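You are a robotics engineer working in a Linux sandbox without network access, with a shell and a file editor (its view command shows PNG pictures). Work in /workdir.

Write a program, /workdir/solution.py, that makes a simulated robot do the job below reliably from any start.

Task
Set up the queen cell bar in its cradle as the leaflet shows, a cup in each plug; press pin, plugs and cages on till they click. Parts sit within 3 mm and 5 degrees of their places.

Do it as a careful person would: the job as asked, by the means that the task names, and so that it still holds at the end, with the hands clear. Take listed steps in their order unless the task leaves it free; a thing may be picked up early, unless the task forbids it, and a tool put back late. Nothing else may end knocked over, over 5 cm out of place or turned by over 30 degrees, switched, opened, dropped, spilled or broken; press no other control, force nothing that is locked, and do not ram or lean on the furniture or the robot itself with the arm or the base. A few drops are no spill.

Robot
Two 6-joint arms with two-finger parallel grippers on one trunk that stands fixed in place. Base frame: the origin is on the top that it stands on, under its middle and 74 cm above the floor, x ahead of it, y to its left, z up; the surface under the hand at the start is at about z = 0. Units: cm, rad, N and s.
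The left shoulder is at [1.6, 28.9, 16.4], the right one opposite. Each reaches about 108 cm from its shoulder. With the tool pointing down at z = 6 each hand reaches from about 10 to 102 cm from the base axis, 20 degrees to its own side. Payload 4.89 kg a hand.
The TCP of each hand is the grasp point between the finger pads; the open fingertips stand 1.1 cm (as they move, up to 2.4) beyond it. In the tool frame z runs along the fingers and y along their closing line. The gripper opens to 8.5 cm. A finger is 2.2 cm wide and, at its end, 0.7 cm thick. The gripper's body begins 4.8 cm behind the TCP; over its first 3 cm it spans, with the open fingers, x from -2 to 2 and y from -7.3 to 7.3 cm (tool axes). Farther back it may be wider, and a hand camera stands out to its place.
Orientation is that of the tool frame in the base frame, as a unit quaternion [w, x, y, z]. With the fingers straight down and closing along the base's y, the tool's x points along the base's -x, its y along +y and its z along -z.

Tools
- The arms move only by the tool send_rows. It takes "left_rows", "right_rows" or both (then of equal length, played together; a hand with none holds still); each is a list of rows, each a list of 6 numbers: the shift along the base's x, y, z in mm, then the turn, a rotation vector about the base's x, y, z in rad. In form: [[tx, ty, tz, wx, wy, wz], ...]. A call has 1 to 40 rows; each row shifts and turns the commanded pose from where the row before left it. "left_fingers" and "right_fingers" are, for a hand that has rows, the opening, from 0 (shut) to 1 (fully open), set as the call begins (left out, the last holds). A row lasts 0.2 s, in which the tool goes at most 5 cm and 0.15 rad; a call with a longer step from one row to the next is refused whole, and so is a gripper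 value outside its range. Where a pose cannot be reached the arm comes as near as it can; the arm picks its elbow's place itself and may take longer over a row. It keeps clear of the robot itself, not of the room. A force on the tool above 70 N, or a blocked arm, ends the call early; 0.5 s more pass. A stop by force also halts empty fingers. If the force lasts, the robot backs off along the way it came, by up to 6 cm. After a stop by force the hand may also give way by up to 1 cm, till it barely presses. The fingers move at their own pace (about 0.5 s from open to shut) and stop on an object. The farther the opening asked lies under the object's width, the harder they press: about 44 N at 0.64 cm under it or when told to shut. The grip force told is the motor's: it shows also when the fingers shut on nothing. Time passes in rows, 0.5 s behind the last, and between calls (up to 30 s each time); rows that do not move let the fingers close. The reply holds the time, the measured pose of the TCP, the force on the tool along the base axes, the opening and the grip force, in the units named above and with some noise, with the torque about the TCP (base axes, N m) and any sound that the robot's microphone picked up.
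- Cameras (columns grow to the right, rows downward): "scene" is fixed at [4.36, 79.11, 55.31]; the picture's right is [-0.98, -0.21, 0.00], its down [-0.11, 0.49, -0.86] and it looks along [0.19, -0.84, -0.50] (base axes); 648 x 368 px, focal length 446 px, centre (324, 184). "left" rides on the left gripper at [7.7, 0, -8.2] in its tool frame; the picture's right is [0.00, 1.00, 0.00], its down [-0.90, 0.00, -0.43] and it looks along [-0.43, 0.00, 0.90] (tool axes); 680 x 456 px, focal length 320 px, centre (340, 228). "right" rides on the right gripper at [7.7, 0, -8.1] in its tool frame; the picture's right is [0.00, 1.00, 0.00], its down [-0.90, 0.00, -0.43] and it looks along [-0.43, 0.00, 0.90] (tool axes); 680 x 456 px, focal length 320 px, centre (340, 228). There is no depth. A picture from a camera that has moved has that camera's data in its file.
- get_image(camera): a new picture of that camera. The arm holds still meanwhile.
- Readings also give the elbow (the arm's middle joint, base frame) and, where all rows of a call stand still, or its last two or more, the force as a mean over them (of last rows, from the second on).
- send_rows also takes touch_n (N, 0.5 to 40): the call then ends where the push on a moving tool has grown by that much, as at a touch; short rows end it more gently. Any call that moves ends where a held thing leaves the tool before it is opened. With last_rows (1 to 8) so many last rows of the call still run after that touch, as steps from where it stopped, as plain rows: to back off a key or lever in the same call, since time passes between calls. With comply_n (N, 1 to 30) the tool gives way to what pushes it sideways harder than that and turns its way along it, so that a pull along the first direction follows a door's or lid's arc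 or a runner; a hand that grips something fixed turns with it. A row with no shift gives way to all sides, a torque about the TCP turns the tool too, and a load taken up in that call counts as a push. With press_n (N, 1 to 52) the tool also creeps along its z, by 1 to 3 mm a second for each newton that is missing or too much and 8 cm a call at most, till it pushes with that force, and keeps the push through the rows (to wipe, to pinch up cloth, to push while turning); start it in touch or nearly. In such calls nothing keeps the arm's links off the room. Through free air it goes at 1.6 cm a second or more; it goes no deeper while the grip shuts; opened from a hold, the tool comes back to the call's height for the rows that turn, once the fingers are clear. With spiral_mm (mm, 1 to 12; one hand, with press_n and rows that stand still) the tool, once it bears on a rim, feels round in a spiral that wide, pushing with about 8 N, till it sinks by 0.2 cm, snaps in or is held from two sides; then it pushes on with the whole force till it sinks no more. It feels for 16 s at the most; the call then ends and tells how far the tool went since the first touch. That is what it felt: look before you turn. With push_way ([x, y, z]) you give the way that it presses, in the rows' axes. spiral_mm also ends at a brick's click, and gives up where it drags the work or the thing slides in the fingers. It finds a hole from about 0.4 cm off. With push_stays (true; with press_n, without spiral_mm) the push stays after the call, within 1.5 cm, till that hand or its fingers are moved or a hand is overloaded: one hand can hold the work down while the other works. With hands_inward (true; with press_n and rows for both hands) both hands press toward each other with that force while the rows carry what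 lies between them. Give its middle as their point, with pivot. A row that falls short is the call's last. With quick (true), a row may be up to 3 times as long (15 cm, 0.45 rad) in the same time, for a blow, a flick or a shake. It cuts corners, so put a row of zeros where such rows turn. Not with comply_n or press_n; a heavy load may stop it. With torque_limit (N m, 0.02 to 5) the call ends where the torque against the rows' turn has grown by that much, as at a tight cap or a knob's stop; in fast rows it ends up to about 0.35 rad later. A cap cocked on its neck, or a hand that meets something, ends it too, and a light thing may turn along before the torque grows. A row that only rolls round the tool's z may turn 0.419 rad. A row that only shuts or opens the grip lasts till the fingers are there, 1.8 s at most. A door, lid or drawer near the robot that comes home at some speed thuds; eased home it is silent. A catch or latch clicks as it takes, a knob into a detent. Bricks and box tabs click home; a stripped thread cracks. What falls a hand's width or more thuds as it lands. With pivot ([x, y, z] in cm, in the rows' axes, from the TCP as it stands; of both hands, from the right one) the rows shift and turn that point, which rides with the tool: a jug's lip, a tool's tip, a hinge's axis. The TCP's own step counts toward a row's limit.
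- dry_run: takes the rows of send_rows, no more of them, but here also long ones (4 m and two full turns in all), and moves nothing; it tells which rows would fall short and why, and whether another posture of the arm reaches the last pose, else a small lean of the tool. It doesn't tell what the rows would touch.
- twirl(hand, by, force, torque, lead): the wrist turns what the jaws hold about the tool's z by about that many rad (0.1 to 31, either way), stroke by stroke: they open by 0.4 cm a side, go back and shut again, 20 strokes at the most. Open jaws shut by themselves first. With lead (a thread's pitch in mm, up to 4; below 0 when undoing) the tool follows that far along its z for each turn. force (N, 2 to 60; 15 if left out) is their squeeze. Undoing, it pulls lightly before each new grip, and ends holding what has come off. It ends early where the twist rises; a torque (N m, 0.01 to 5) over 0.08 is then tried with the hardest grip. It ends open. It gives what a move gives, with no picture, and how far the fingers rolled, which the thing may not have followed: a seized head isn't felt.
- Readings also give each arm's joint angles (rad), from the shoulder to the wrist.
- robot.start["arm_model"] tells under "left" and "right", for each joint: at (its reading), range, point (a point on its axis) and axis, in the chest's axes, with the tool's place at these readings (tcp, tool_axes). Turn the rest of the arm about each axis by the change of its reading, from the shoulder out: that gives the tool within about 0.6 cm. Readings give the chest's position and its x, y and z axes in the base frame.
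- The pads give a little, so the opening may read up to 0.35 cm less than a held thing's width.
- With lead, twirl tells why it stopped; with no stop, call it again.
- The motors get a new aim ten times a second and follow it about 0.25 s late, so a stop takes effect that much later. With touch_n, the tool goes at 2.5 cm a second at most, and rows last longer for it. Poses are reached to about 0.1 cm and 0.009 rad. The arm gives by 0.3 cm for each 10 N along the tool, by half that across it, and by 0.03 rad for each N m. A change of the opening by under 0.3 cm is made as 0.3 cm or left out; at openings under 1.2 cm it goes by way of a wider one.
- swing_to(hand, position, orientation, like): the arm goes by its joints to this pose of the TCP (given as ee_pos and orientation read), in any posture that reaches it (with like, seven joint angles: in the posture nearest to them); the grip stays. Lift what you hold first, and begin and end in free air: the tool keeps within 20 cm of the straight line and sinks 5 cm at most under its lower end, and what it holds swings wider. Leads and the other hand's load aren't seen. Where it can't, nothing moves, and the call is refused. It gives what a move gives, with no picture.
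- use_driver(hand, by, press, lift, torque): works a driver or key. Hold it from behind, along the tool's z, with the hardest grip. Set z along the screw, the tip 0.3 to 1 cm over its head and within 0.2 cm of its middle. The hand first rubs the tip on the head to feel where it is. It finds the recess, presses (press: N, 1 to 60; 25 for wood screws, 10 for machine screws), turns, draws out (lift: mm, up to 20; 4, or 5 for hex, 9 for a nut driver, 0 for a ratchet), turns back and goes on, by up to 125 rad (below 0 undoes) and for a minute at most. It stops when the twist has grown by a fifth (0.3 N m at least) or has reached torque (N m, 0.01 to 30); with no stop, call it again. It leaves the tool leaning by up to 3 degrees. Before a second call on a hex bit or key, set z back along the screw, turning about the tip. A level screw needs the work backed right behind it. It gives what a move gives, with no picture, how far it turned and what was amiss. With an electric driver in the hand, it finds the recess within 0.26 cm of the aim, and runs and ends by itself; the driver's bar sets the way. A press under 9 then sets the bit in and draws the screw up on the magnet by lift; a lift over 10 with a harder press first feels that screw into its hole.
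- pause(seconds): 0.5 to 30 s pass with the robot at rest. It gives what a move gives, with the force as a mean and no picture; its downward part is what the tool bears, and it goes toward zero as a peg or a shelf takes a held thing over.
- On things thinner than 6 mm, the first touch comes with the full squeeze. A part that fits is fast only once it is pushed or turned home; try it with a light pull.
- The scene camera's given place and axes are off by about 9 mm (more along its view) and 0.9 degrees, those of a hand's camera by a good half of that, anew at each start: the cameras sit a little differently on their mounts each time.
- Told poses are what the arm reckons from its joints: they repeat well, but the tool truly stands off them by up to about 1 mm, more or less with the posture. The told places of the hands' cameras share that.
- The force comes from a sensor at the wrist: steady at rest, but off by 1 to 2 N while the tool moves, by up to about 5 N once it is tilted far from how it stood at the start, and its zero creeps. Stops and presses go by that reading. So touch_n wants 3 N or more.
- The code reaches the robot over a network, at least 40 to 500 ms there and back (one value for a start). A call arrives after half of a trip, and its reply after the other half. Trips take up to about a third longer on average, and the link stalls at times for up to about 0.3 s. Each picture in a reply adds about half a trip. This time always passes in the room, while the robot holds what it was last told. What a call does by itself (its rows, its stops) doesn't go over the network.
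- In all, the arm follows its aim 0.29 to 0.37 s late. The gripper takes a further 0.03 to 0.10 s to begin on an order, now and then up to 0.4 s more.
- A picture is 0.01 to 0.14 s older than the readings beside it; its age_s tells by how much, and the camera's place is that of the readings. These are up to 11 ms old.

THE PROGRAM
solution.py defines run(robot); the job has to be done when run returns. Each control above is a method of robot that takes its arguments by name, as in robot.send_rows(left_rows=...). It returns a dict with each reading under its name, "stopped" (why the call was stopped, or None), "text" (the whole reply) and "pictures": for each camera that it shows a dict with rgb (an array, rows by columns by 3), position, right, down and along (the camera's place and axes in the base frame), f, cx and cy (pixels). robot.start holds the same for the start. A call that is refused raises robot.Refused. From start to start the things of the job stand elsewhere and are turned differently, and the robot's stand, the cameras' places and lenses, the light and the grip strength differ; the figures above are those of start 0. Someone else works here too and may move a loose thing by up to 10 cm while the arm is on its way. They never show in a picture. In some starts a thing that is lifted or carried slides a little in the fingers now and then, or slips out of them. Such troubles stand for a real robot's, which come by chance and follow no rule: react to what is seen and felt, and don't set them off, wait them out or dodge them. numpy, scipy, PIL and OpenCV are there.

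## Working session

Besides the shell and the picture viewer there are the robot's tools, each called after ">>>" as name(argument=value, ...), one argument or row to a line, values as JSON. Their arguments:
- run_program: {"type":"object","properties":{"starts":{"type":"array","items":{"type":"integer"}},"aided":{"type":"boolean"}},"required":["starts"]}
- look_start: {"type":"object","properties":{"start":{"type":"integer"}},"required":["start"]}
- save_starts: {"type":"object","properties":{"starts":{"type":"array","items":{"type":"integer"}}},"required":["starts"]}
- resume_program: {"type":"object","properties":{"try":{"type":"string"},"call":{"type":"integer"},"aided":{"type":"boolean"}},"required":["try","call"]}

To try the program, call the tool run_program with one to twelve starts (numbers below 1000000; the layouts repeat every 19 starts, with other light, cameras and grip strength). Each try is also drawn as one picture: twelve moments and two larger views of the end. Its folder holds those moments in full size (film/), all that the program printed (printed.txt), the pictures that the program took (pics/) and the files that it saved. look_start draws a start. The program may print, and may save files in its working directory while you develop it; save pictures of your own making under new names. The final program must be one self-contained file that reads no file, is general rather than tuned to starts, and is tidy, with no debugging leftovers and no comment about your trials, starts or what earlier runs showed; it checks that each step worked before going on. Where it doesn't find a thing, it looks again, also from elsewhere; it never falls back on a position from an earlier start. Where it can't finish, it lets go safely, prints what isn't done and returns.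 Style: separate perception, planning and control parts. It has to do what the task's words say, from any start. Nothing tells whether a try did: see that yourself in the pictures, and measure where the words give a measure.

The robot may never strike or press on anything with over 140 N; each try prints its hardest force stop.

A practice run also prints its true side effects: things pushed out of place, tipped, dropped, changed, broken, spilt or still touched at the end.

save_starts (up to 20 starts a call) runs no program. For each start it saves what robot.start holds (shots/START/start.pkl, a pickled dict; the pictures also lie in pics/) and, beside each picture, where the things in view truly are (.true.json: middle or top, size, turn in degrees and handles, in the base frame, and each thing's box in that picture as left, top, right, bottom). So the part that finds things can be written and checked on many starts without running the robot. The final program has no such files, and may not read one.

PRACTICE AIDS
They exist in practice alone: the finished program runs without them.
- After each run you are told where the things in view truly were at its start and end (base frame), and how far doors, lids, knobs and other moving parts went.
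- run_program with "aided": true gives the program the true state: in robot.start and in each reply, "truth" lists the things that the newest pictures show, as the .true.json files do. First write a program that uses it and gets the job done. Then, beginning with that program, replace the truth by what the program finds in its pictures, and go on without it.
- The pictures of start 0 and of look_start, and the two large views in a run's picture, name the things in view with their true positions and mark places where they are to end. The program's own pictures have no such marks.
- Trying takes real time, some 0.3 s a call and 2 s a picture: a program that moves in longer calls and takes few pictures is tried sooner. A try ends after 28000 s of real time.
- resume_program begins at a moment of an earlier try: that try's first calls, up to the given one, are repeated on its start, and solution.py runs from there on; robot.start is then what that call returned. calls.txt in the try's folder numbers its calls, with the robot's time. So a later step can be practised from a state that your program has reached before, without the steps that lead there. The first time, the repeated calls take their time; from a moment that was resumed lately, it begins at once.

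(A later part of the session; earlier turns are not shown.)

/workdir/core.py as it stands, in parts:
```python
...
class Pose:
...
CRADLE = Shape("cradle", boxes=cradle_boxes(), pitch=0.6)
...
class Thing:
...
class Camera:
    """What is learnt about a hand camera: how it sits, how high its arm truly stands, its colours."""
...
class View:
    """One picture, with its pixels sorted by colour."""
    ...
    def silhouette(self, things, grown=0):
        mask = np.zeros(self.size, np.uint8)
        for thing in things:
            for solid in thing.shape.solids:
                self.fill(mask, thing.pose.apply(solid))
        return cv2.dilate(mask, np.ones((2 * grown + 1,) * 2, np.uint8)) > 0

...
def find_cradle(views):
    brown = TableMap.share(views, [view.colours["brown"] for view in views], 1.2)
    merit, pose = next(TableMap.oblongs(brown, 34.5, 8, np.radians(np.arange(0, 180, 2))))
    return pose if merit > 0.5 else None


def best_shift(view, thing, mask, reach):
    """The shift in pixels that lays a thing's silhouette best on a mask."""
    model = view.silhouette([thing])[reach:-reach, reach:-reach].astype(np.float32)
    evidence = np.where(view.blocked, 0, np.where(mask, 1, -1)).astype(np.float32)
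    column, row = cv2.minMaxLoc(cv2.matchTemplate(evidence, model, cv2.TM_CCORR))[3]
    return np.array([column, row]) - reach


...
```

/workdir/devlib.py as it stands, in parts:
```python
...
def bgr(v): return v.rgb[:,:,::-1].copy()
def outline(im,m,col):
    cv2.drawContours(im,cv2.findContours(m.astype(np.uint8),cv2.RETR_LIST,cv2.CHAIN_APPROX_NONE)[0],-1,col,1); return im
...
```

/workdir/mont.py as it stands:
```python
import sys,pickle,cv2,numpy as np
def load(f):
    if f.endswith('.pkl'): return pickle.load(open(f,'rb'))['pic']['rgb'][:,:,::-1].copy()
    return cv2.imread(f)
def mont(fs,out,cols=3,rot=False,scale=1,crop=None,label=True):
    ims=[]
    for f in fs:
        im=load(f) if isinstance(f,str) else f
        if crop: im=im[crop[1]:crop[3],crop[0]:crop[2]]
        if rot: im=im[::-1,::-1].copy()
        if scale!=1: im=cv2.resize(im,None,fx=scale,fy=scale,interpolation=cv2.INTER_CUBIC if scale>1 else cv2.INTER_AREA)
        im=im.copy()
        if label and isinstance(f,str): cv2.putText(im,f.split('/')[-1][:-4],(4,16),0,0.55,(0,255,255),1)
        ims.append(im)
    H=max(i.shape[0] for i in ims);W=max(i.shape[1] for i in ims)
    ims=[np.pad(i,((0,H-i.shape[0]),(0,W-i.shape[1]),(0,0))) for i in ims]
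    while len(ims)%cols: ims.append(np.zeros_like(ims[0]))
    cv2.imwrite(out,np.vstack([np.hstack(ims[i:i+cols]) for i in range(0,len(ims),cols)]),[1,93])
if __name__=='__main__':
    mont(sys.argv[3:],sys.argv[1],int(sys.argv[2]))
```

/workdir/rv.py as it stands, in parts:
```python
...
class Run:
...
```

```bash
cd /workdir && cat src/h_job.py
```

```text
# =============================================================================
# The job
# =============================================================================

class Job:
    """Looks over the bench, then fills the seats in the leaflet's order, checking each step."""

    STEPS = (BAR, PIN, PLUG, CUP, CAGE)
    TRIES_PER_SEAT = 16
    SURVEY_HEIGHT = 41.0
    # Views of the cradle for a right hand: yaw, tilt, distance, and the point aimed at along the cradle.
    CALIBRATION = ((0, 0.445, 22, 0), (0, 0, 15, 9), (-1.4, 0, 17, -8), (1.5, 0.9, 19, 8),
                   (2.6, 0.3, 20, -3), (-0.6, 0.6, 14, -10), (1.2, -0.2, 18, 0))

    def __init__(self, robot):
        readings = dict(robot.start)
        self.arms = {name: Arm(robot, name, readings) for name in ("left", "right")}
        self.arm = self.arms["left"]  # the arm that is out; the other one rests
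        self.bench = self.planner = None
        self.held = None  # shape and grip of what the hand carries
        self.is_check_due = False  # whether something may have upset what is in the cradle
        grid = np.array(offsets(x=np.arange(8, 80, 2.0), y=np.arange(-84, 84, 2.0)))[:, :2]
        self.keep_out = np.column_stack([grid, np.where(grid[:, 0] > 50, Bench.TALL_CLUTTER, 5)])

    # ---- moving about

    def other(self, arm):
        return next(other for other in self.arms.values() if other is not arm)

    def clearance(self, arm):
        return Clearance(arm.model, self.other(arm).spheres, self.bench.obstacles() if self.bench else self.keep_out)

    def drive(self, arm, goal):
        load = None
        if self.held and arm is self.arm:
            shape, grip = self.held
            load = grip.load(shape)
        for route in itertools.islice(Router(self.clearance(arm), arm.opening, load).routes(arm.pose, goal), 8):
            if arm.accepts(route):
                return arm.follow(route)
        raise Setback(f"the {arm.name} arm has no free way")

    def park(self, arm):
        if not arm.is_resting:
            self.drive(arm, arm.rest_pose)

    def travel(self, name, goal, opening=None):
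        """Brings one hand to a pose, with the other arm parked."""
        self.park(self.other(self.arms[name]))
        self.arm = self.arms[name]
        if opening is not None and opening < self.arm.opening:
            self.arm.set_fingers(opening)
        self.drive(self.arm, goal)
        if opening is not None:
            self.arm.set_fingers(opening)

    # ---- looking

    def view(self):
        return self.arm.view(self.other(self.arm))

    def look(self):
        view = self.view()
        self.bench.take_in(view)
        return view

    def views_from(self, name, poses):
        """Pictures from those of the poses that the hand can safely take."""
        views = []
        for pose in poses:
            self.park(self.other(self.arms[name]))
            room, body = self.clearance(self.arms[name]).along([pose], FULL_OPENING)
            if room > 0.5 and body > 0:
                with contextlib.suppress(Setback):
                    self.travel(name, pose, FULL_OPENING)
                    views.append(self.view())
        return views

    def look_at(self, point, distance, angles):
        """A picture of a place by whichever hand gets there well; None if neither does."""
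        options = self.planner.viewpoints(point, distance, angles, FULL_OPENING)
        for _, name, pose in sorted(options, key=lambda row: -row[0] - 0.4 * (row[1] == self.arm.name))[:4]:
            with contextlib.suppress(Setback):
                self.travel(name, pose, FULL_OPENING)
                return self.look()
        return None

    def look_round(self, point, distance):
        """Yields pictures of a place: from above, then aslant from four sides."""
        bearings = self.bench.cradle.yaw + np.radians((55, 235, 125, 305))
        yield from filter(None, (self.look_at(point, distance, angles) for angles in (from_above(), *map(aslant, bearings))))

    def overview(self, shift):
        views = []
        for name, stations in (("left", (32, 4)), ("right", (-42, -15))):
            poses = [Pose((x, y + shift, self.SURVEY_HEIGHT) - tool_axes(0, tilt) @ CAMERA_MOUNT.p, tool_axes(0, tilt))
                     for y in stations for x, tilt in ((28, 0.445), (38, 0))]
            views += self.views_from(name, poses)
        return views

    def calibrate_hand(self, name, cradle):
        side, views = self.arms[name].model.mirror[1], []
        for swing in (0, 0.5, -0.5):
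            views += self.views_from(name, [
                viewpoint(cradle.apply(np.array([side * along, 0, 2])), distance, side * yaw + swing, tilt)
                for yaw, tilt, distance, along in self.CALIBRATION])
            if len(views) >= 5:
                pose, support = calibrate(views, cradle)
                if support > 0.5:
                    return pose, views
        raise Setback(f"the {name} camera could not be matched to the cradle")

    def survey(self):
        """Finds the cradle, calibrates both cameras on it, and maps the bench."""
        for arm in self.arms.values():
            arm.move(arm.pose.shifted(max(0, 36 - arm.pose.p[2]) * UP), 4.0)
        wide, cradle = [], None
        for shift in (0, 9, -9):
            wide += self.overview(shift)
            if wide and (cradle := find_cradle(wide)):
                break
        else:
            raise Setback("the cradle was not found")
        if leaflet := find_leaflet(wide):
            self.keep_out[:, 2] = 5
            self.keep_out = np.vstack([self.keep_out, leaflet.cloud, leaflet.cloud - (2, 0, 0)])
        poses, close = zip(*(self.calibrate_hand(name, cradle) for name in ("right", "left")))
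        cradle = level_pose(*(poses[0].p + poses[1].p) / 2, poses[0].yaw + wrap(poses[1].yaw - poses[0].yaw) / 2)
        for pose, views in zip(poses, close):
            views[0].camera.lift = views[0].camera.lift + cradle.p - pose.p
        self.bench = Bench(cradle, find_leaflet(wide))
        self.planner = Planner({name: arm.model for name, arm in self.arms.items()},
                               {name: arm.model.spheres(arm.rest_pose, FULL_OPENING) for name, arm in self.arms.items()},
                               self.bench)
        if bar := find_bar(wide):
            self.bench.enter(bar)
        for view in wide + close[0] + close[1]:
            self.bench.take_in(view)

    def search_round(self, shape, point, count, pictures=5):
        """Looks at a place from ever more sides till so many loose things of a kind are known; tells whether they are."""
        point, views = point * (1, 1, 0) + UP, []
        distance, reach = {BAR: (32, 30), CAGE: (28, 20)}.get(shape, (24, 16))
        around = itertools.islice(self.look_round(point, distance), pictures)
        while len(self.bench.loose_ones(shape)) < count:
            if not (view := next(around, None)):
                return False
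            views.append(view)
            if len(views) >= 3 and len(self.bench.loose_ones(shape)) < count:
                if thing := find_anyhow(views, shape, point, reach, self.bench):
                    self.bench.enter(thing)
        return True

    def track_down(self, shape, point, count):
        """Searches where a thing was last known to be, and along the cradle if that is near."""
        places = [point]
        if self.bench.from_cradle(point) < 10:
            places += sorted(self.bench.cradle_places(), key=lambda place: np.linalg.norm(place - point))
        return any(self.search_round(shape, place, count) for place in places)

    def search(self, shape):
        """Looks for a thing all over the bench: from above, then from all sides."""
        grid = [np.array([x, y, 0.0]) for x, ys in ((20, range(-66, 67, 22)), (44, range(66, -67, -22))) for y in ys]
        self.bench.mirages.clear()
        for pictures, places in ((1, grid), (5, self.bench.cradle_places() + grid)):
            if any(self.search_round(shape, place, 1, pictures) for place in places):
                return
        raise Unfinished(f"no loose {shape.name} can be found")

    def inspect(self, shape, seat):
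        """Sees a thing in its seat, with more looks if the first leaves doubt; None if it is not there."""
        sightings = []
        for sighting in self.bar_sightings(seat) if shape is BAR else self.part_sightings(shape, seat):
            if sighting.support > 0.45 and (sighting.is_in(seat) or shape.clicks):
                return sighting
            sightings.append(sighting)
        return max((sighting for sighting in sightings if sighting.support > 0.4), key=lambda s: s.support, default=None)

    def part_sightings(self, shape, seat):
        across = (self.look_at(seat.p + UP, 17, aslant(self.bench.cradle.yaw + side)) for side in (np.pi / 2, -np.pi / 2))
        for view in filter(None, itertools.chain([self.view()], across)):
            yield locate_seated(view, Thing(shape, seat), view.blocked)

    def bar_sightings(self, seat):
        others = [thing for thing in self.bench.things if thing.shape is not BAR]
        views = []
        for view in self.look_round(seat.p, 26):
            views.append(view)
            if len(views) >= 3:
                yield locate_freely(views, Thing(BAR, seat), others)

    # ---- handling

    def confirm(self, old):
        """Looks at a thing from the stand-off and returns it as it lies now."""
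        count = len(self.bench.loose_ones(old.shape))
        view = self.look()
        if thing := self.bench.confirmed(view, old):
            return thing
        self.track_down(old.shape, old.middle, count)
        raise Setback("it is not where it was seen")

    def take(self, transfer):
        shape, grip, planned = transfer.thing.shape, transfer.grip, transfer.thing.pose
        grasp = transfer.pick.pose @ grip.tool
        with self.shunning(grasp):
            self.travel(transfer.arm, stand_off(grasp, Planner.STAND_OFF), transfer.pick.opening)
        thing = self.confirm(transfer.thing)
        pose = thing.pose @ planned.inverse() @ transfer.pick.pose
        stop = self.planner.best_stop(self.planner.clearance_at(transfer.arm, thing), shape, [pose], grip)
        if not pose.is_near(transfer.pick.pose, 1.5, 0.25) or not stop or stop.merit < transfer.pick.merit - 1:
            raise Setback("it lies otherwise than planned for")
        grasp = pose @ grip.tool
        self.arm.set_fingers(stop.opening)
        self.arm.move(stand_off(grasp, 4.0))
        try:
            with self.shunning(grasp):
                self.arm.close_on(grasp, grip.width, shape.squeeze)
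        except Setback:
            self.arm.back_off(stop.opening)
            self.look()
            raise
        self.bench.loose.remove(thing)
        self.held = shape, Grip(pose.inverse() @ self.arm.pose, grip.width)

    @contextlib.contextmanager
    def shunning(self, tool):
        """If the step fails, later plans keep away from this tool pose."""
        try:
            yield
        except Setback:
            self.planner.shunned.append(tool)
            raise

    def check_grip(self, tolerance):
        """Sees how the thing sits in the fingers now; a slide within the tolerance is left to the touch."""
        shape, grip = self.held
        if not self.arm.holds(grip.width, shape.squeeze):
            raise Setback("it left the fingers")
        sighting = locate_held(self.view(), Thing(shape, self.arm.pose @ grip.tool.inverse()))
        if sighting.support > 0.35 and np.linalg.norm(sighting.offset * (1, 0, 0.7, 0, 2, 0)) > tolerance:
            grip = Grip(sighting.thing.pose.inverse() @ self.arm.pose, grip.width)
            self.held = shape, grip
        return grip

    def hover_over(self, stop, height, clearance, tolerance=0.35):
        """Carries the held thing over a stop and sets it straight there; returns the stop as it is now to be."""
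        shape, grip = self.held
        for _ in range(3):
            tool = stop.pose @ grip.tool
            with self.shunning(tool):
                self.travel(self.arm.name, tool.shifted(height * UP))
            grip = self.check_grip(tolerance)
            stop = (self.planner.best_stop(clearance, shape, [stop.pose], grip)
                    or self.planner.best_stop(clearance, shape, Planner.spun(shape, stop.pose), grip))
            if not stop:
                break
            hover = (stop.pose @ grip.tool).shifted(height * UP)
            if self.arm.pose.is_near(hover, 0.8, 0.12):
                self.arm.move(hover)
                return stop
        raise Setback("it cannot be put there as it is held")

    def set_down(self, stop):
        stop = self.hover_over(stop, Planner.LIFT, self.planner.clearance(self.arm.name))
        shape, grip = self.held
        self.arm.move((stop.pose @ grip.tool).shifted(0.8 * UP), 1.0)
        self.arm.move((stop.pose @ grip.tool).shifted(-0.4 * UP), 0.15, touch_n=3)
        self.arm.back_off(stop.opening)
        self.held = None
        thing = Thing(shape, stop.pose)
        if shape is BAR or not thing.is_on_table:  # it may have tipped over
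            self.track_down(shape, thing.middle, len(self.bench.loose_ones(shape)) + 1)
        else:
            self.bench.enter(thing)
            self.look()

    def insert(self, stop, seat):
        """Puts the held thing into its seat and lets go; returns whether it clicked."""
        shape = self.held[0]
        clearance = self.planner.clearance(self.arm.name, seat=Thing(shape, seat))
        for tolerance in (0.35, 0.12, 0.12):
            stop = self.hover_over(stop, shape.hover, clearance, tolerance)
            home = (stop.pose @ self.held[1].tool).shifted(-shape.short * UP)
            is_in = self.arm.press_home(home, shape)
            if not (self.arm.clicked or self.arm.holds(self.held[1].width, shape.squeeze)):
                raise Setback("it left the fingers")
            if is_in:
                self.arm.back_off(stop.opening)
                self.held = None
                return self.arm.clicked
            self.arm.move(self.arm.pose.shifted((home.p[2] + shape.hover - self.arm.pose.p[2]) * UP), 1.0)
        self.planner.shunned.append(home)
        raise Setback("it did not find its seat")

    def press_on(self, thing, seat):
        """Presses a part that stands in its seat the rest of the way; returns whether it is home."""
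        for name, home in self.planner.pressing_poses(thing, seat, self.arm.name):
            with contextlib.suppress(Setback):
                self.travel(name, home.shifted(Planner.STAND_OFF * UP), 0.0)
                height = self.arm.press_on(home, (25, 34, 42) if thing.shape.clicks else (thing.shape.press,))
                return self.arm.clicked if thing.shape.clicks else height < 0.12
        return False

    def seat(self, transfer, seat):
        """Puts the held thing into its seat and makes sure that it is home."""
        shape = transfer.thing.shape
        clicked = self.insert(transfer.place, seat)
        if not (shape.clicks and clicked):
            if not (sighting := self.inspect(shape, seat)):
                self.track_down(shape, seat.p, len(self.bench.loose_ones(shape)) + 1)
                raise Setback("it is not seen in its seat")
            if shape.clicks or not sighting.is_in(seat):
                if shape is BAR or not self.press_on(sighting.thing, seat):
                    self.bench.enter(sighting.thing)
                    raise Setback("it is not home yet")
        self.bench.seated.append(Thing(shape, seat))

    def carry_out(self, transfer, seat):
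        thing = transfer.thing
        lift = max(Planner.LIFT, thing.shape.hover) if self.bench.seat_under(thing) else Planner.LIFT
        self.take(transfer)
        if not self.arm.move(self.arm.pose.shifted(lift * UP)):
            raise Setback("lifting it was cut short")
        if transfer.to_seat:
            self.seat(transfer, seat)
        else:
            self.set_down(transfer.place)

    # ---- putting things right

    def recover(self):
        """After a setback: sets down what the hand still holds, or finds where it fell."""
        self.is_check_due |= self.bench.from_cradle(self.arm.pose.p) < 5 and bool(self.held)
        if not self.held:
            return
        shape, grip = self.held
        if self.arm.holds(grip.width, shape.squeeze) and (stop := self.planner.way_to_table(self.arm.name, shape, grip)):
            with contextlib.suppress(Setback):
                return self.set_down(stop)
        point = (self.arm.pose @ grip.tool.inverse()).apply(shape.middle)
        self.held = None
        self.is_check_due |= self.bench.from_cradle(point) < 10
        if self.arm.opening > grip.width - min(0.45, 0.6 * shape.squeeze):
            self.arm.move(self.arm.pose.shifted((1.0 - self.arm.pose.p[2]) * UP), 0.5, touch_n=4)
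            self.arm.back_off(self.arm.opening + 1.0)
        self.find_fallen(shape, point)

    def find_fallen(self, shape, point):
        """Searches for a fallen thing, keeping the hand higher than it can stand."""
        height = 14.0 if shape is CAGE else 9.0
        with contextlib.suppress(Setback):
            self.drive(self.arm, self.arm.pose.shifted(max(0, height + 5 - self.arm.pose.p[2]) * UP))
        with self.bench.fenced_off(point, min(height, self.arm.pose.p[2] - 4)):
            self.track_down(shape, point, len(self.bench.loose_ones(shape)) + 1)

    def press_in_place(self, thing):
        """Presses a loose part home if it stands in its seat; tells whether that was done."""
        seat = self.bench.seat_under(thing)
        if not seat or not self.press_on(thing, seat):
            return False
        self.bench.loose.remove(thing)
        self.bench.seated.append(Thing(thing.shape, seat))
        return True

    def check_cups(self):
        """Nothing holds a cup fast, so those that no cage covers are looked at again."""
        for cup in self.bench.uncovered_cups():
            sighting = self.inspect(CUP, cup.pose)
            if not sighting or not sighting.is_in(cup.pose):
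                self.bench.seated.remove(cup)
                if sighting:
                    self.bench.enter(sighting.thing)
                else:
                    self.track_down(CUP, cup.middle, len(self.bench.loose_ones(CUP)) + 1)

    def check_bar(self):
        """Tells whether the bar lies flat in the cradle.  If not, a bare one is to be set anew, else it is pressed down."""
        bar, *parts = self.bench.seated
        for may_press in (True, False):
            sighting = self.inspect(BAR, bar.pose)
            if sighting and sighting.is_in(bar.pose):
                return True
            if not parts:
                self.bench.seated.clear()
                self.track_down(BAR, bar.middle, 1)
                break
            if may_press:
                self.press_on(parts[0], parts[0].pose)
        return False

    # ---- the steps

    def advance(self, shape, seat):
        """One try at a seat, or one move that prepares it.  What lies loose on the cradle comes first."""
        strays = self.bench.strays()[:1]
        if strays and self.press_in_place(strays[0]):
            return
        if self.is_check_due and self.bench.seated and not strays:
            self.is_check_due = False
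            self.check_bar()
            return self.check_cups()
        if not strays and not self.bench.loose_ones(shape):
            return self.search(shape)
        things = strays or self.bench.loose_ones(shape)
        if things[0].shape is shape:
            transfer = self.planner.next_transfer(things, seat, self.arm.name)
        else:
            transfer = self.planner.putting_aside(things[0])
        if not transfer:
            count = len(self.bench.loose_ones(things[0].shape))
            self.bench.loose.remove(things[0])
            self.track_down(things[0].shape, things[0].middle, count)
            raise Setback("no hand has room to take it")
        self.carry_out(transfer, seat)

    def open_seats(self):
        return [(shape, seat) for shape in self.STEPS for seat in self.bench.open_seats(shape)]

    def assemble(self):
        fewest, tries = np.inf, 0
        while seats := self.open_seats():
            shape, seat = seats[0]
            if len(seats) < fewest:
                fewest, tries = len(seats), 0
                self.planner.shunned.clear()
            if (tries := tries + 1) > self.TRIES_PER_SEAT:
                raise Unfinished(f"a {shape.name} could not be seated")
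            try:
                self.advance(shape, seat)
            except Setback as setback:
                print(f"While seating a {shape.name}: {setback}.")
                self.recover()
        if not self.check_bar():
            raise Unfinished("the bar is not seen to lie flat in its cradle")

    def clear_hands(self):
        for arm in (self.arm, self.other(self.arm)):
            try:
                self.park(arm)
            except Setback:
                arm.move(arm.pose.shifted(8 * UP), 0.5, touch_n=6)

    def left_undone(self):
        counts = {shape: len(self.bench.open_seats(shape)) if self.bench else len(Bench.places(shape))
                  for shape in self.STEPS}
        return [f"{count} x {shape.name}" for shape, count in counts.items() if count]


def run(robot):
    job = Job(robot)
    try:
        job.survey()
        job.assemble()
        outcome = "The cell bar is set up."
    except (Setback, Unfinished) as reason:
        outcome = f"Stopped: {reason}.  Not seated: {', '.join(job.left_undone()) or 'nothing'}."
    job.clear_hands()
    print(outcome)
```

```bash
cd /workdir && cat devlib.py && cat rec.py && head -60 runs/027_start42/log.txt | cut -c1-220
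```

```text
import pickle,glob,sys,time,json,os
sys.path.insert(0,'/workdir')
from core import *
from mont import mont
np.set_printoptions(suppress=True,linewidth=170,precision=3)
ST=pickle.load(open('/workdir/shots/0/start.pkl','rb'))
KIN={h:Kinematics(ST['arm_model'][h],ST['chest position']) for h in('left','right')}
def tool(rd,h):
    w,x,y,z=rd[h+'_orientation']; return Pose(np.array(rd[h+'_ee_pos'],float),Rotation.from_quat([x,y,z,w]).as_matrix())
def mkview(s,cams):
    h=s['hand']; o='left' if h=='right' else 'right'; rd=s['read']; t=tool(rd,h)
    sph=np.vstack([np.concatenate(list(KIN[h].solve(*stacked([t]))[2].values()),1)[0],KIN[o].spheres(tool(rd,o),rd[o+'_opening'])])
    v=View(s['pic'],cams[h],t,min(8.5,max(0,rd[h+'_opening'])),sph); v.rgb=s['pic']['rgb']; v.tag=s.get('tag'); v.hand=h; v.truth=s.get('truth'); return v
def load(d):
    cams={h:Camera() for h in KIN}
    return [mkview(s,cams) for s in pickle.load(open(d+'/shots.pkl','rb'))],cams
def bgr(v): return v.rgb[:,:,::-1].copy()
def outline(im,m,col):
    cv2.drawContours(im,cv2.findContours(m.astype(np.uint8),cv2.RETR_LIST,cv2.CHAIN_APPROX_NONE)[0],-1,col,1); return im
def classes(v):
    im=np.zeros(v.size+(3,),np.uint8)
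    for k,c in dict(table=(90,110,60),blue=(255,0,0),orange=(0,140,255),brown=(20,40,130),cream=(200,240,255),dark=(0,0,0)).items(): im[v.colours[k]]=c
    return outline(im,v.blocked,(255,0,255))
def zoom(v,things,c=None,w=50,s=3,cols=((0,255,255),(255,0,255),(0,255,0))):
    if c is None: c=v.project(things[0].middle)
    x0,y0=int(c[0]-w),int(c[1]-w)
    im=cv2.warpAffine(bgr(v),np.float32([[s,0,(.5-x0)*s-.5],[0,s,(.5-y0)*s-.5]]),(int(2*w*s),int(2*w*s)),flags=cv2.INTER_CUBIC)
    for t,col in zip(things,list(cols)*9):
        P,_=t.shape.edges(t.pose.inverse().apply(v.pose.p))
        for p in v.project(t.pose.apply(P)): cv2.circle(im,(int((p[0]-x0+.5)*s),int((p[1]-y0+.5)*s)),1,col,-1)
    return im
_=0
NAMES={'cell bar':BAR,'cell cup':CUP,'cup plug':PLUG,'queen cage':CAGE,'year pin':PIN}
def setup(d):
    V,cams=load(d); S=[v for v in V if v.tag=='survey']; c=find_cradle(S); ps=[]
    for h in cams: ps.append(calibrate([v for v in V if v.tag=='cal' and v.hand==h],c)[0])
    c=level_pose(*(ps[0].p+ps[1].p)/2,(ps[0].yaw+ps[1].yaw)/2)
    return V,S,cams,c
# development recorder (never part of the final program)
import pickle,time,sys
np.set_printoptions(suppress=True,linewidth=200,precision=2)
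_run=run
def _pk(t): return (getattr(t.shape,'name','leaflet'),t.pose.p,t.pose.R,t.detail)
def run(robot):
    LOG=open('log.txt','w'); REC=open('rec.pkl','wb'); S=dict(n=0,truth=None,job=None,t=0)
    def log(*a): print(*a,file=LOG,flush=True)
    def rec(**k): pickle.dump(k,REC); REC.flush()
    class Proxy:
        Refused=robot.Refused; start=robot.start
        def send_rows(s,**k):
            r=robot.send_rows(**k); h='left' if 'left_rows' in k else 'right'; S['t']=r['time_s']
            o={a:b for a,b in k.items() if 'rows' not in a}
            if o or r['stopped'] or r.get('heard') or 'leant' in r['text']:
                ex={a:b for a,b in r.items() if 'went' in a or a=='heard' or 'leant' in a or 'reach' in a}
                log('    send',r['time_s'],h,o,'->',r[h+'_ee_pos'],'F',r[h+'_ft_force'],'w',r[h+'_opening'],r[h+'_grasp_force'],ex,(r['stopped'] or '')[:110].replace('the force on the tool changed by as much as was asked; the commanded pose now lies on','TOUCH'))
            return r
        def dry_run(s,**k):
            r=robot.dry_run(**k)
            if 'fall short' in r['text']: log('    DRY refused',r['text'][:300])
            return r
        def get_image(s,**k):
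            r=robot.get_image(**k); S['n']+=1; S['truth']=r.get('truth'); S['pic']={a:b for a,b in r['pictures'][k['camera']].items() if a!='rgb'}; return r
    G=globals(); NM={'bar':'cell bar','cup':'cell cup','plug':'cup plug','cage':'queen cage','pin':'year pin'}
    def true(t):
        T=[x for x in S['truth'] or [] if x['name']==NM[t.shape.name]]
        if not T: return ''
        x=min(T,key=lambda x:np.linalg.norm(x['centre']-t.middle)); return f"err {(t.pose.apply(.9*UP) if t.shape is BAR else t.middle)-x['centre']} true {x['centre']} yaw {x['yaw']} tilt {x['tilt']}"
    def wrapf(obj,name,after=None,before=None):
        d=G if obj is None else None; f=G[name] if obj is None else getattr(obj,name)
        def g(*a,**k):
            if before: before(*a,**k)
            t=time.process_time(); r=f(*a,**k)
            if after: after(r,time.process_time()-t,*a,**k)
            return r
        if obj is None: G[name]=g
        else: setattr(obj,name,g)
    def a_view(v,dt,arm,o):
        v.n=S['n']; rec(kind='view',n=v.n,hand=arm.name,pic=S['pic'],tool=(v.tool.p,v.tool.R),opening=v.opening,spheres=v.robot_spheres,truth=S['truth'],t=S['t'],
            cam=(v.camera.correction.p,v.camera.correction.R,v.camera.lift,v.camera.table_tone))
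    wrapf(Arm,'view',a_view)
    for nm in ('locate_resting','locate_held','locate_seated'):
        def a_loc(s,dt,v,t,*a,nm=nm):
            if sys._getframe(2).f_code.co_name in ('likeliest','<listcomp>','<genexpr>'): return
            log(f'  {nm} #{v.n} {t.shape.name} off {s.offset} sup {s.support:.2f} ev {s.evidence:.2f} st {s.thing.stance} {dt:.1f}s',true(s.thing),'GUESS '+true(t).split('true')[0] if nm=='locate_held' else ''); rec(kind=nm,n=v.n,thing=_pk(t),found=_pk(s.thing),support=s.support,offset=s.offset)
        wrapf(None,nm,a_loc)
    def a_in(r,dt,b,v,*a): rec(kind='bench',n=v.n,fixed=[_pk(t) for t in b.fixed],loose=[_pk(t) for t in b.loose],seated=[_pk(t) for t in b.seated],bare=np.packbits(b.bare),covered=np.packbits(b.covered))
    wrapf(Bench,'take_in',a_in)
    def ang(p): return np.degrees(tool_angles(p.R)).round()[:2]
    def a_plan(w,dt,P,things,seat,arm):
        shape=things[0].shape
        log(f'PLAN t={S["t"]} {shape.name} seat {seat.p} loose {len(P.bench.loose_ones(shape))}/{len(P.bench.loose)} {dt:.1f}s',w and f'{w.arm} {"seat" if w.to_seat else "RELOC"} at {w.thing.middle} st {w.thing.stance} m={w.merit:.2f} g={w.grip.merit:.2f} w={w.grip.width} pick {ang(w.pick.pose@w.grip.tool)} {w.pick.merit:.2f} o={w.pick.opening:.1f} place {ang(w.place.pose@w.grip.tool)} {w.place.merit:.2f} o={w.place.opening:.1f}')
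    wrapf(Planner,'next_transfer',a_plan)
    wrapf(None,'calibrate',lambda r,dt,V,c:log('calibrate',len(V),r[0].p,round(np.degrees(r[0].yaw),2),round(r[1],2),'corr',V[0].camera.correction.p,'lift',V[0].camera.lift))
    wrapf(Arm,'press_home',lambda r,dt,a,home,*x:log(f'  press_home {x[0].name} ok={r} h={a.pose.p[2]-home.p[2]:.2f} clicked={a.clicked} lateral {(a.pose.p-home.p)[:2]}'))
    wrapf(Arm,'press_on',lambda r,dt,a,home,*x:log(f'  press_on h={r:.2f} clicked={a.clicked}'))
    wrapf(Job,'search',before=lambda j,s:log('SEARCH ALL',s.name))
    wrapf(Job,'search_round',lambda r,dt,j,s,p,c,n=5:log('  search_round',s.name,p,c,n,'->',r,'#%d'%S['n'],[f'{t.middle} st {t.stance} {true(t)}' for t in j.bench.loose_ones(s)[-1:]]))
    wrapf(Job,'find_fallen',before=lambda j,s,p:log('FALLEN',s.name,p,'#%d'%S['n']))
    wrapf(Job,'check_bar',lambda r,dt,j:log('check_bar',r,'#%d'%S['n']))
    wrapf(Job,'check_cups',lambda r,dt,j:log('check_cups',len(j.bench.uncovered_cups()),'#%d'%S['n']))
    def a_any(t,dt,V,shape,point,reach,b):
        log(f'  find_anyhow {shape.name} {[v.n for v in V]} {dt:.0f}s',t and f'{t.middle} axis {t.pose.axis} {true(t)}'); rec(kind='anyhow',n=V[-1].n,views=[v.n for v in V],point=point,shape=shape.name,found=t and _pk(t))
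    wrapf(None,'find_anyhow',a_any)
    def a_free(s,dt,V,t,o):
        if sys._getframe(2).f_code.co_name=='bar_sightings': log(f'  bar seen {[v.n for v in V]} off {s.offset} sup {s.support:.2f} in={s.is_in(t.pose)} rise {s.thing.cloud[:,2].max()-t.cloud[:,2].max():.2f}',true(s.thing))
    wrapf(None,'locate_freely',a_free)
    for nm in ('putting_aside','righting','clearing','turning'): wrapf(Planner,nm,lambda w,dt,P,t,*a,nm=nm:log('  '+nm,t.shape.name,t.middle,t.pose.axis,f'{dt:.0f}s',w and f'{w.arm} m={w.merit:.2f} to {w.place.pose.p} {w.place.pose.axis}'))
    wrapf(Job,'survey',lambda r,dt,j:log('survey done',S['t'],sorted(t.shape.name for t in j.bench.loose)))
    init=Setback.__init__
    def sb(s,m): init(s,m); log('SETBACK',S['t'],'#%d'%S['n'],m)
    Setback.__init__=sb
    _run(Proxy()); log('END',S['t'],S['n'],'cpu',round(time.process_time()))
calibrate 6 [ 37.45 -10.14   0.  ] 89.48 0.17 corr [ 0.8  -0.28 -0.11] lift [0.   0.   0.02]
calibrate 11 [ 37.41 -10.18   0.  ] 89.93 0.17 corr [ 0.67 -0.17  0.07] lift [0.   0.   0.02]
calibrate 16 [37.47 -9.97  0.  ] 89.81 0.2 corr [0.53 0.17 0.21] lift [0.   0.   0.04]
SETBACK 119.4 #24 the right camera could not be matched to the cradle
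END 125.4 24 cpu 4
```

```bash
cd /workdir && cat > t34.py <<'EOF'
from rv import *
R=Run(sys.argv[1])
cams={h:Camera() for h in('left','right')}
def raw(n):
    r=R.V[n]; rgb=cv2.imread(R.files[n-1])[:,:,::-1].copy()
    v=View(dict(r['pic'],rgb=rgb),cams[r['hand']],Pose(*r['tool']),r['opening'],r['spheres']); v.rgb=rgb; v.truth=r['truth']; v.n=n; v.hand=r['hand']; return v
W=[raw(n) for n in range(1,9)]
c=find_cradle(W); print(c.p,np.degrees(c.yaw), W[0].focal,W[4].focal,W[4].centre)
for v in W:
    for t in v.truth or []:
        if 'cradle' in t['name']: print(v.n,t['name'],t['centre'],t['yaw'])
V=[raw(n) for n in range(9,15)]
ims=[]
for v in V:
    t=Thing(CRADLE,c); print(v.n,best_shift(v,t,v.colours['brown'],50))
    im=outline(outline(bgr(v),v.silhouette([t]),(0,255,255)),v.blocked,(255,0,255)); ims.append(im)
mont(ims,'v/m.jpg',3)
EOF
python t34.py 027_start42
```

```text
[ 37.2 -10.    0. ] 86.0 320.5 320.5 [339.5 227.5]
9 [-4 -8]
10 [-50 -18]
11 [ 18 -50]
12 [  1 -15]
13 [  1 -22]
14 [-21 -50]
```

View /workdir/v/m.jpg

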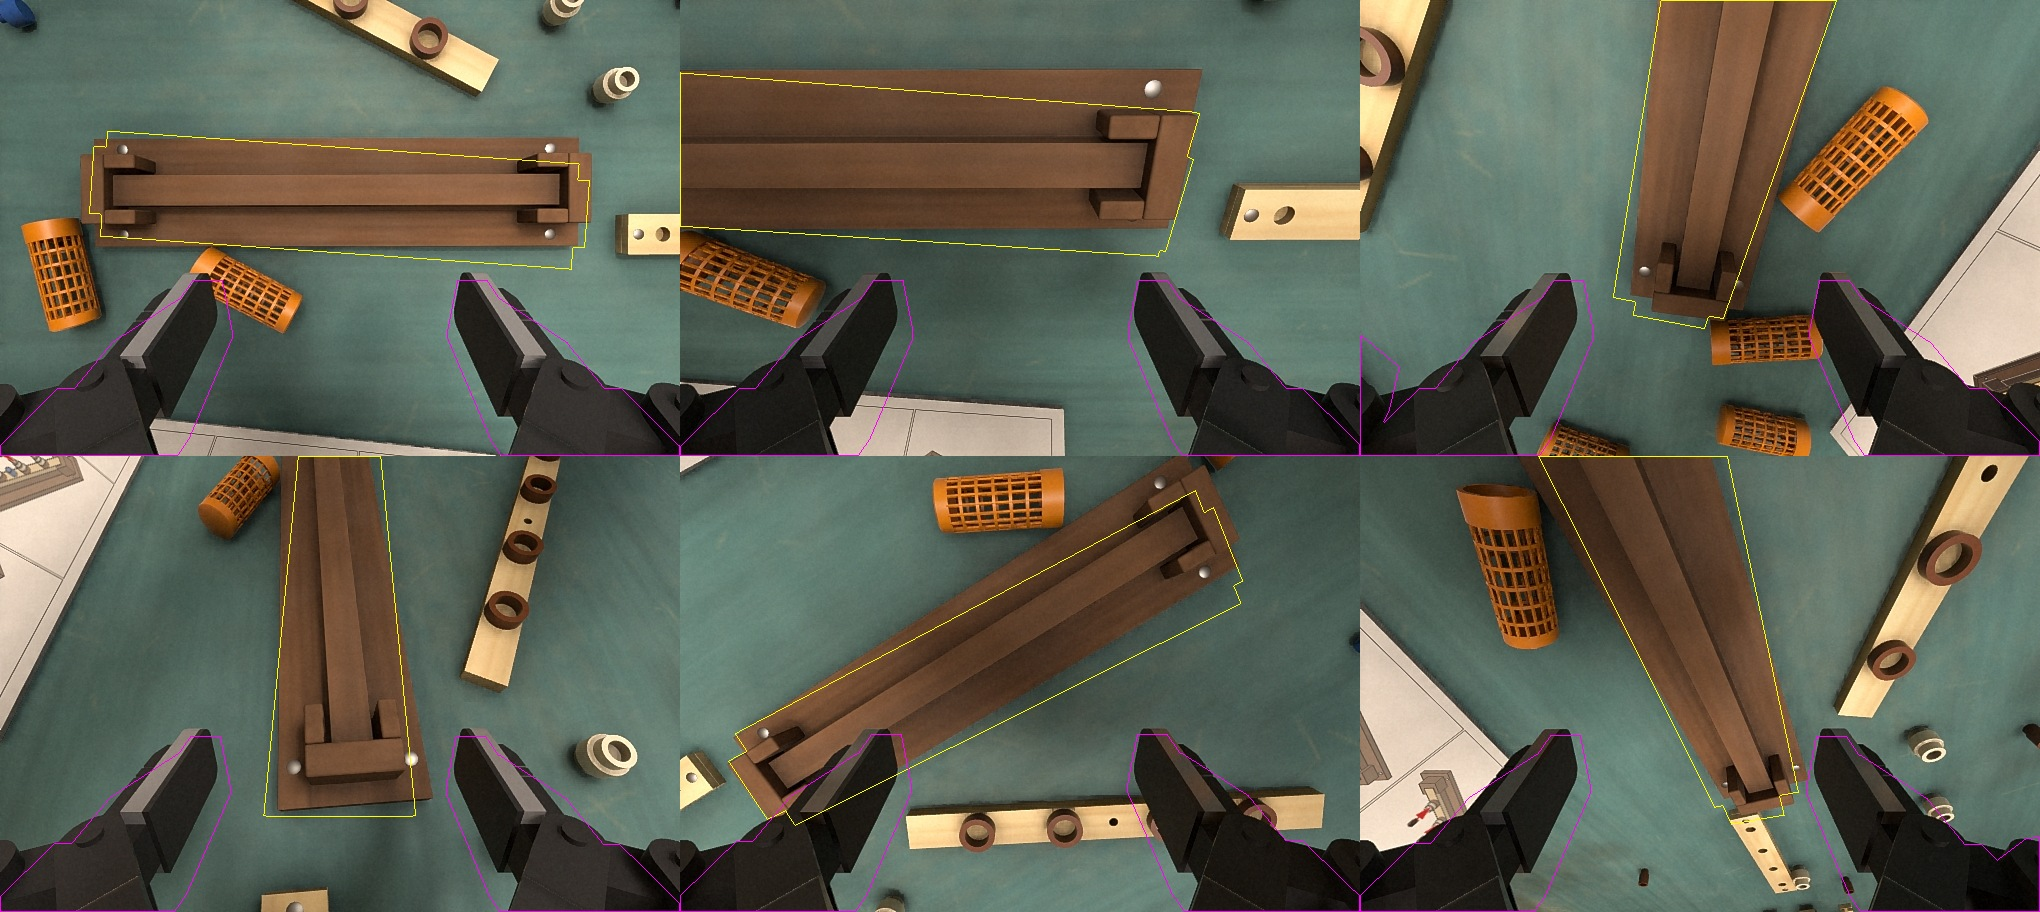

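```bash
cd /workdir && grep -n "best_shift\|shift=" src/*.py; cat ed.py; ls runs | tr '\n' ' '; ls runs/*/rec.pkl | wc -l
```

```text
src/b_view.py:127:        cv2.fillConvexPoly(mask, hull, 1, shift=3)
src/b_view.py:149:    def __init__(self, view, thing, reach, blocked, others=(), shift=0.0):
src/c_find.py:58:def best_shift(view, thing, mask, reach):
src/c_find.py:89:            shift = best_shift(view, thing, view.colours["brown"], 50) if by_colour else 0.0
src/c_find.py:90:            matches.append(EdgeMatch(view, thing, reach, view.blocked, shift=shift))
def sub(p,*pairs):
    p='/workdir/'+p; s=open(p).read()
    for a,b in pairs:
        if isinstance(a,tuple):
            assert s.count(a[0])==1,(p,a[0],s.count(a[0])); i=s.index(a[0]); j=s.index(a[1],i+1) if a[1] else len(s); s=s[:i]+b+s[j:]
        else:
            assert s.count(a)==1,(p,a,s.count(a)); s=s.replace(a,b)
    open(p,'w').write(s)
002_start7 003_start0 004_start0 005_start0 006_start0 007_start0 008_start0 009_start0 010_start0 011_start0 012_start0 012_start1 012_start2 013_start0 013_start1 013_start10 013_start3 013_start4 013_start5 013_start6 013_start7 013_start9 014_start0 015_start0 016_start0 017_start1 017_start2 017_start3 017_start4 017_start5 017_start6 017_start7 017_start9 018_start10 018_start11 018_start12 018_start13 018_start14 018_start15 018_start16 018_start17 018_start18 018_start27 018_start6 018_start7 019_start17 020_start13 021_start12 021_start13 021_start17 021_start20 021_start21 021_start22 021_start23 021_start7 022_start0 022_start1 022_start10 022_start11 022_start13 022_start14 022_start3 022_start4 022_start5 022_start6 022_start7 022_start9 023_start0 023_start11 023_start14 023_start4 023_start5 023_start7 024_start12 024_start24 024_start25 024_start26 024_start28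 024_start29 024_start30 024_start31 024_start32 024_start33 024_start34 024_start35 025_start0 025_start14 025_start21 025_start22 025_start32 025_start33 025_start4 025_start5 026_start0 026_start12 026_start14 026_start25 026_start28 026_start32 026_start33 026_start4 027_start36 027_start37 027_start38 027_start39 027_start40 027_start41 027_start42 027_start43 027_start44 027_start45 027_start46 027_start47 89
```

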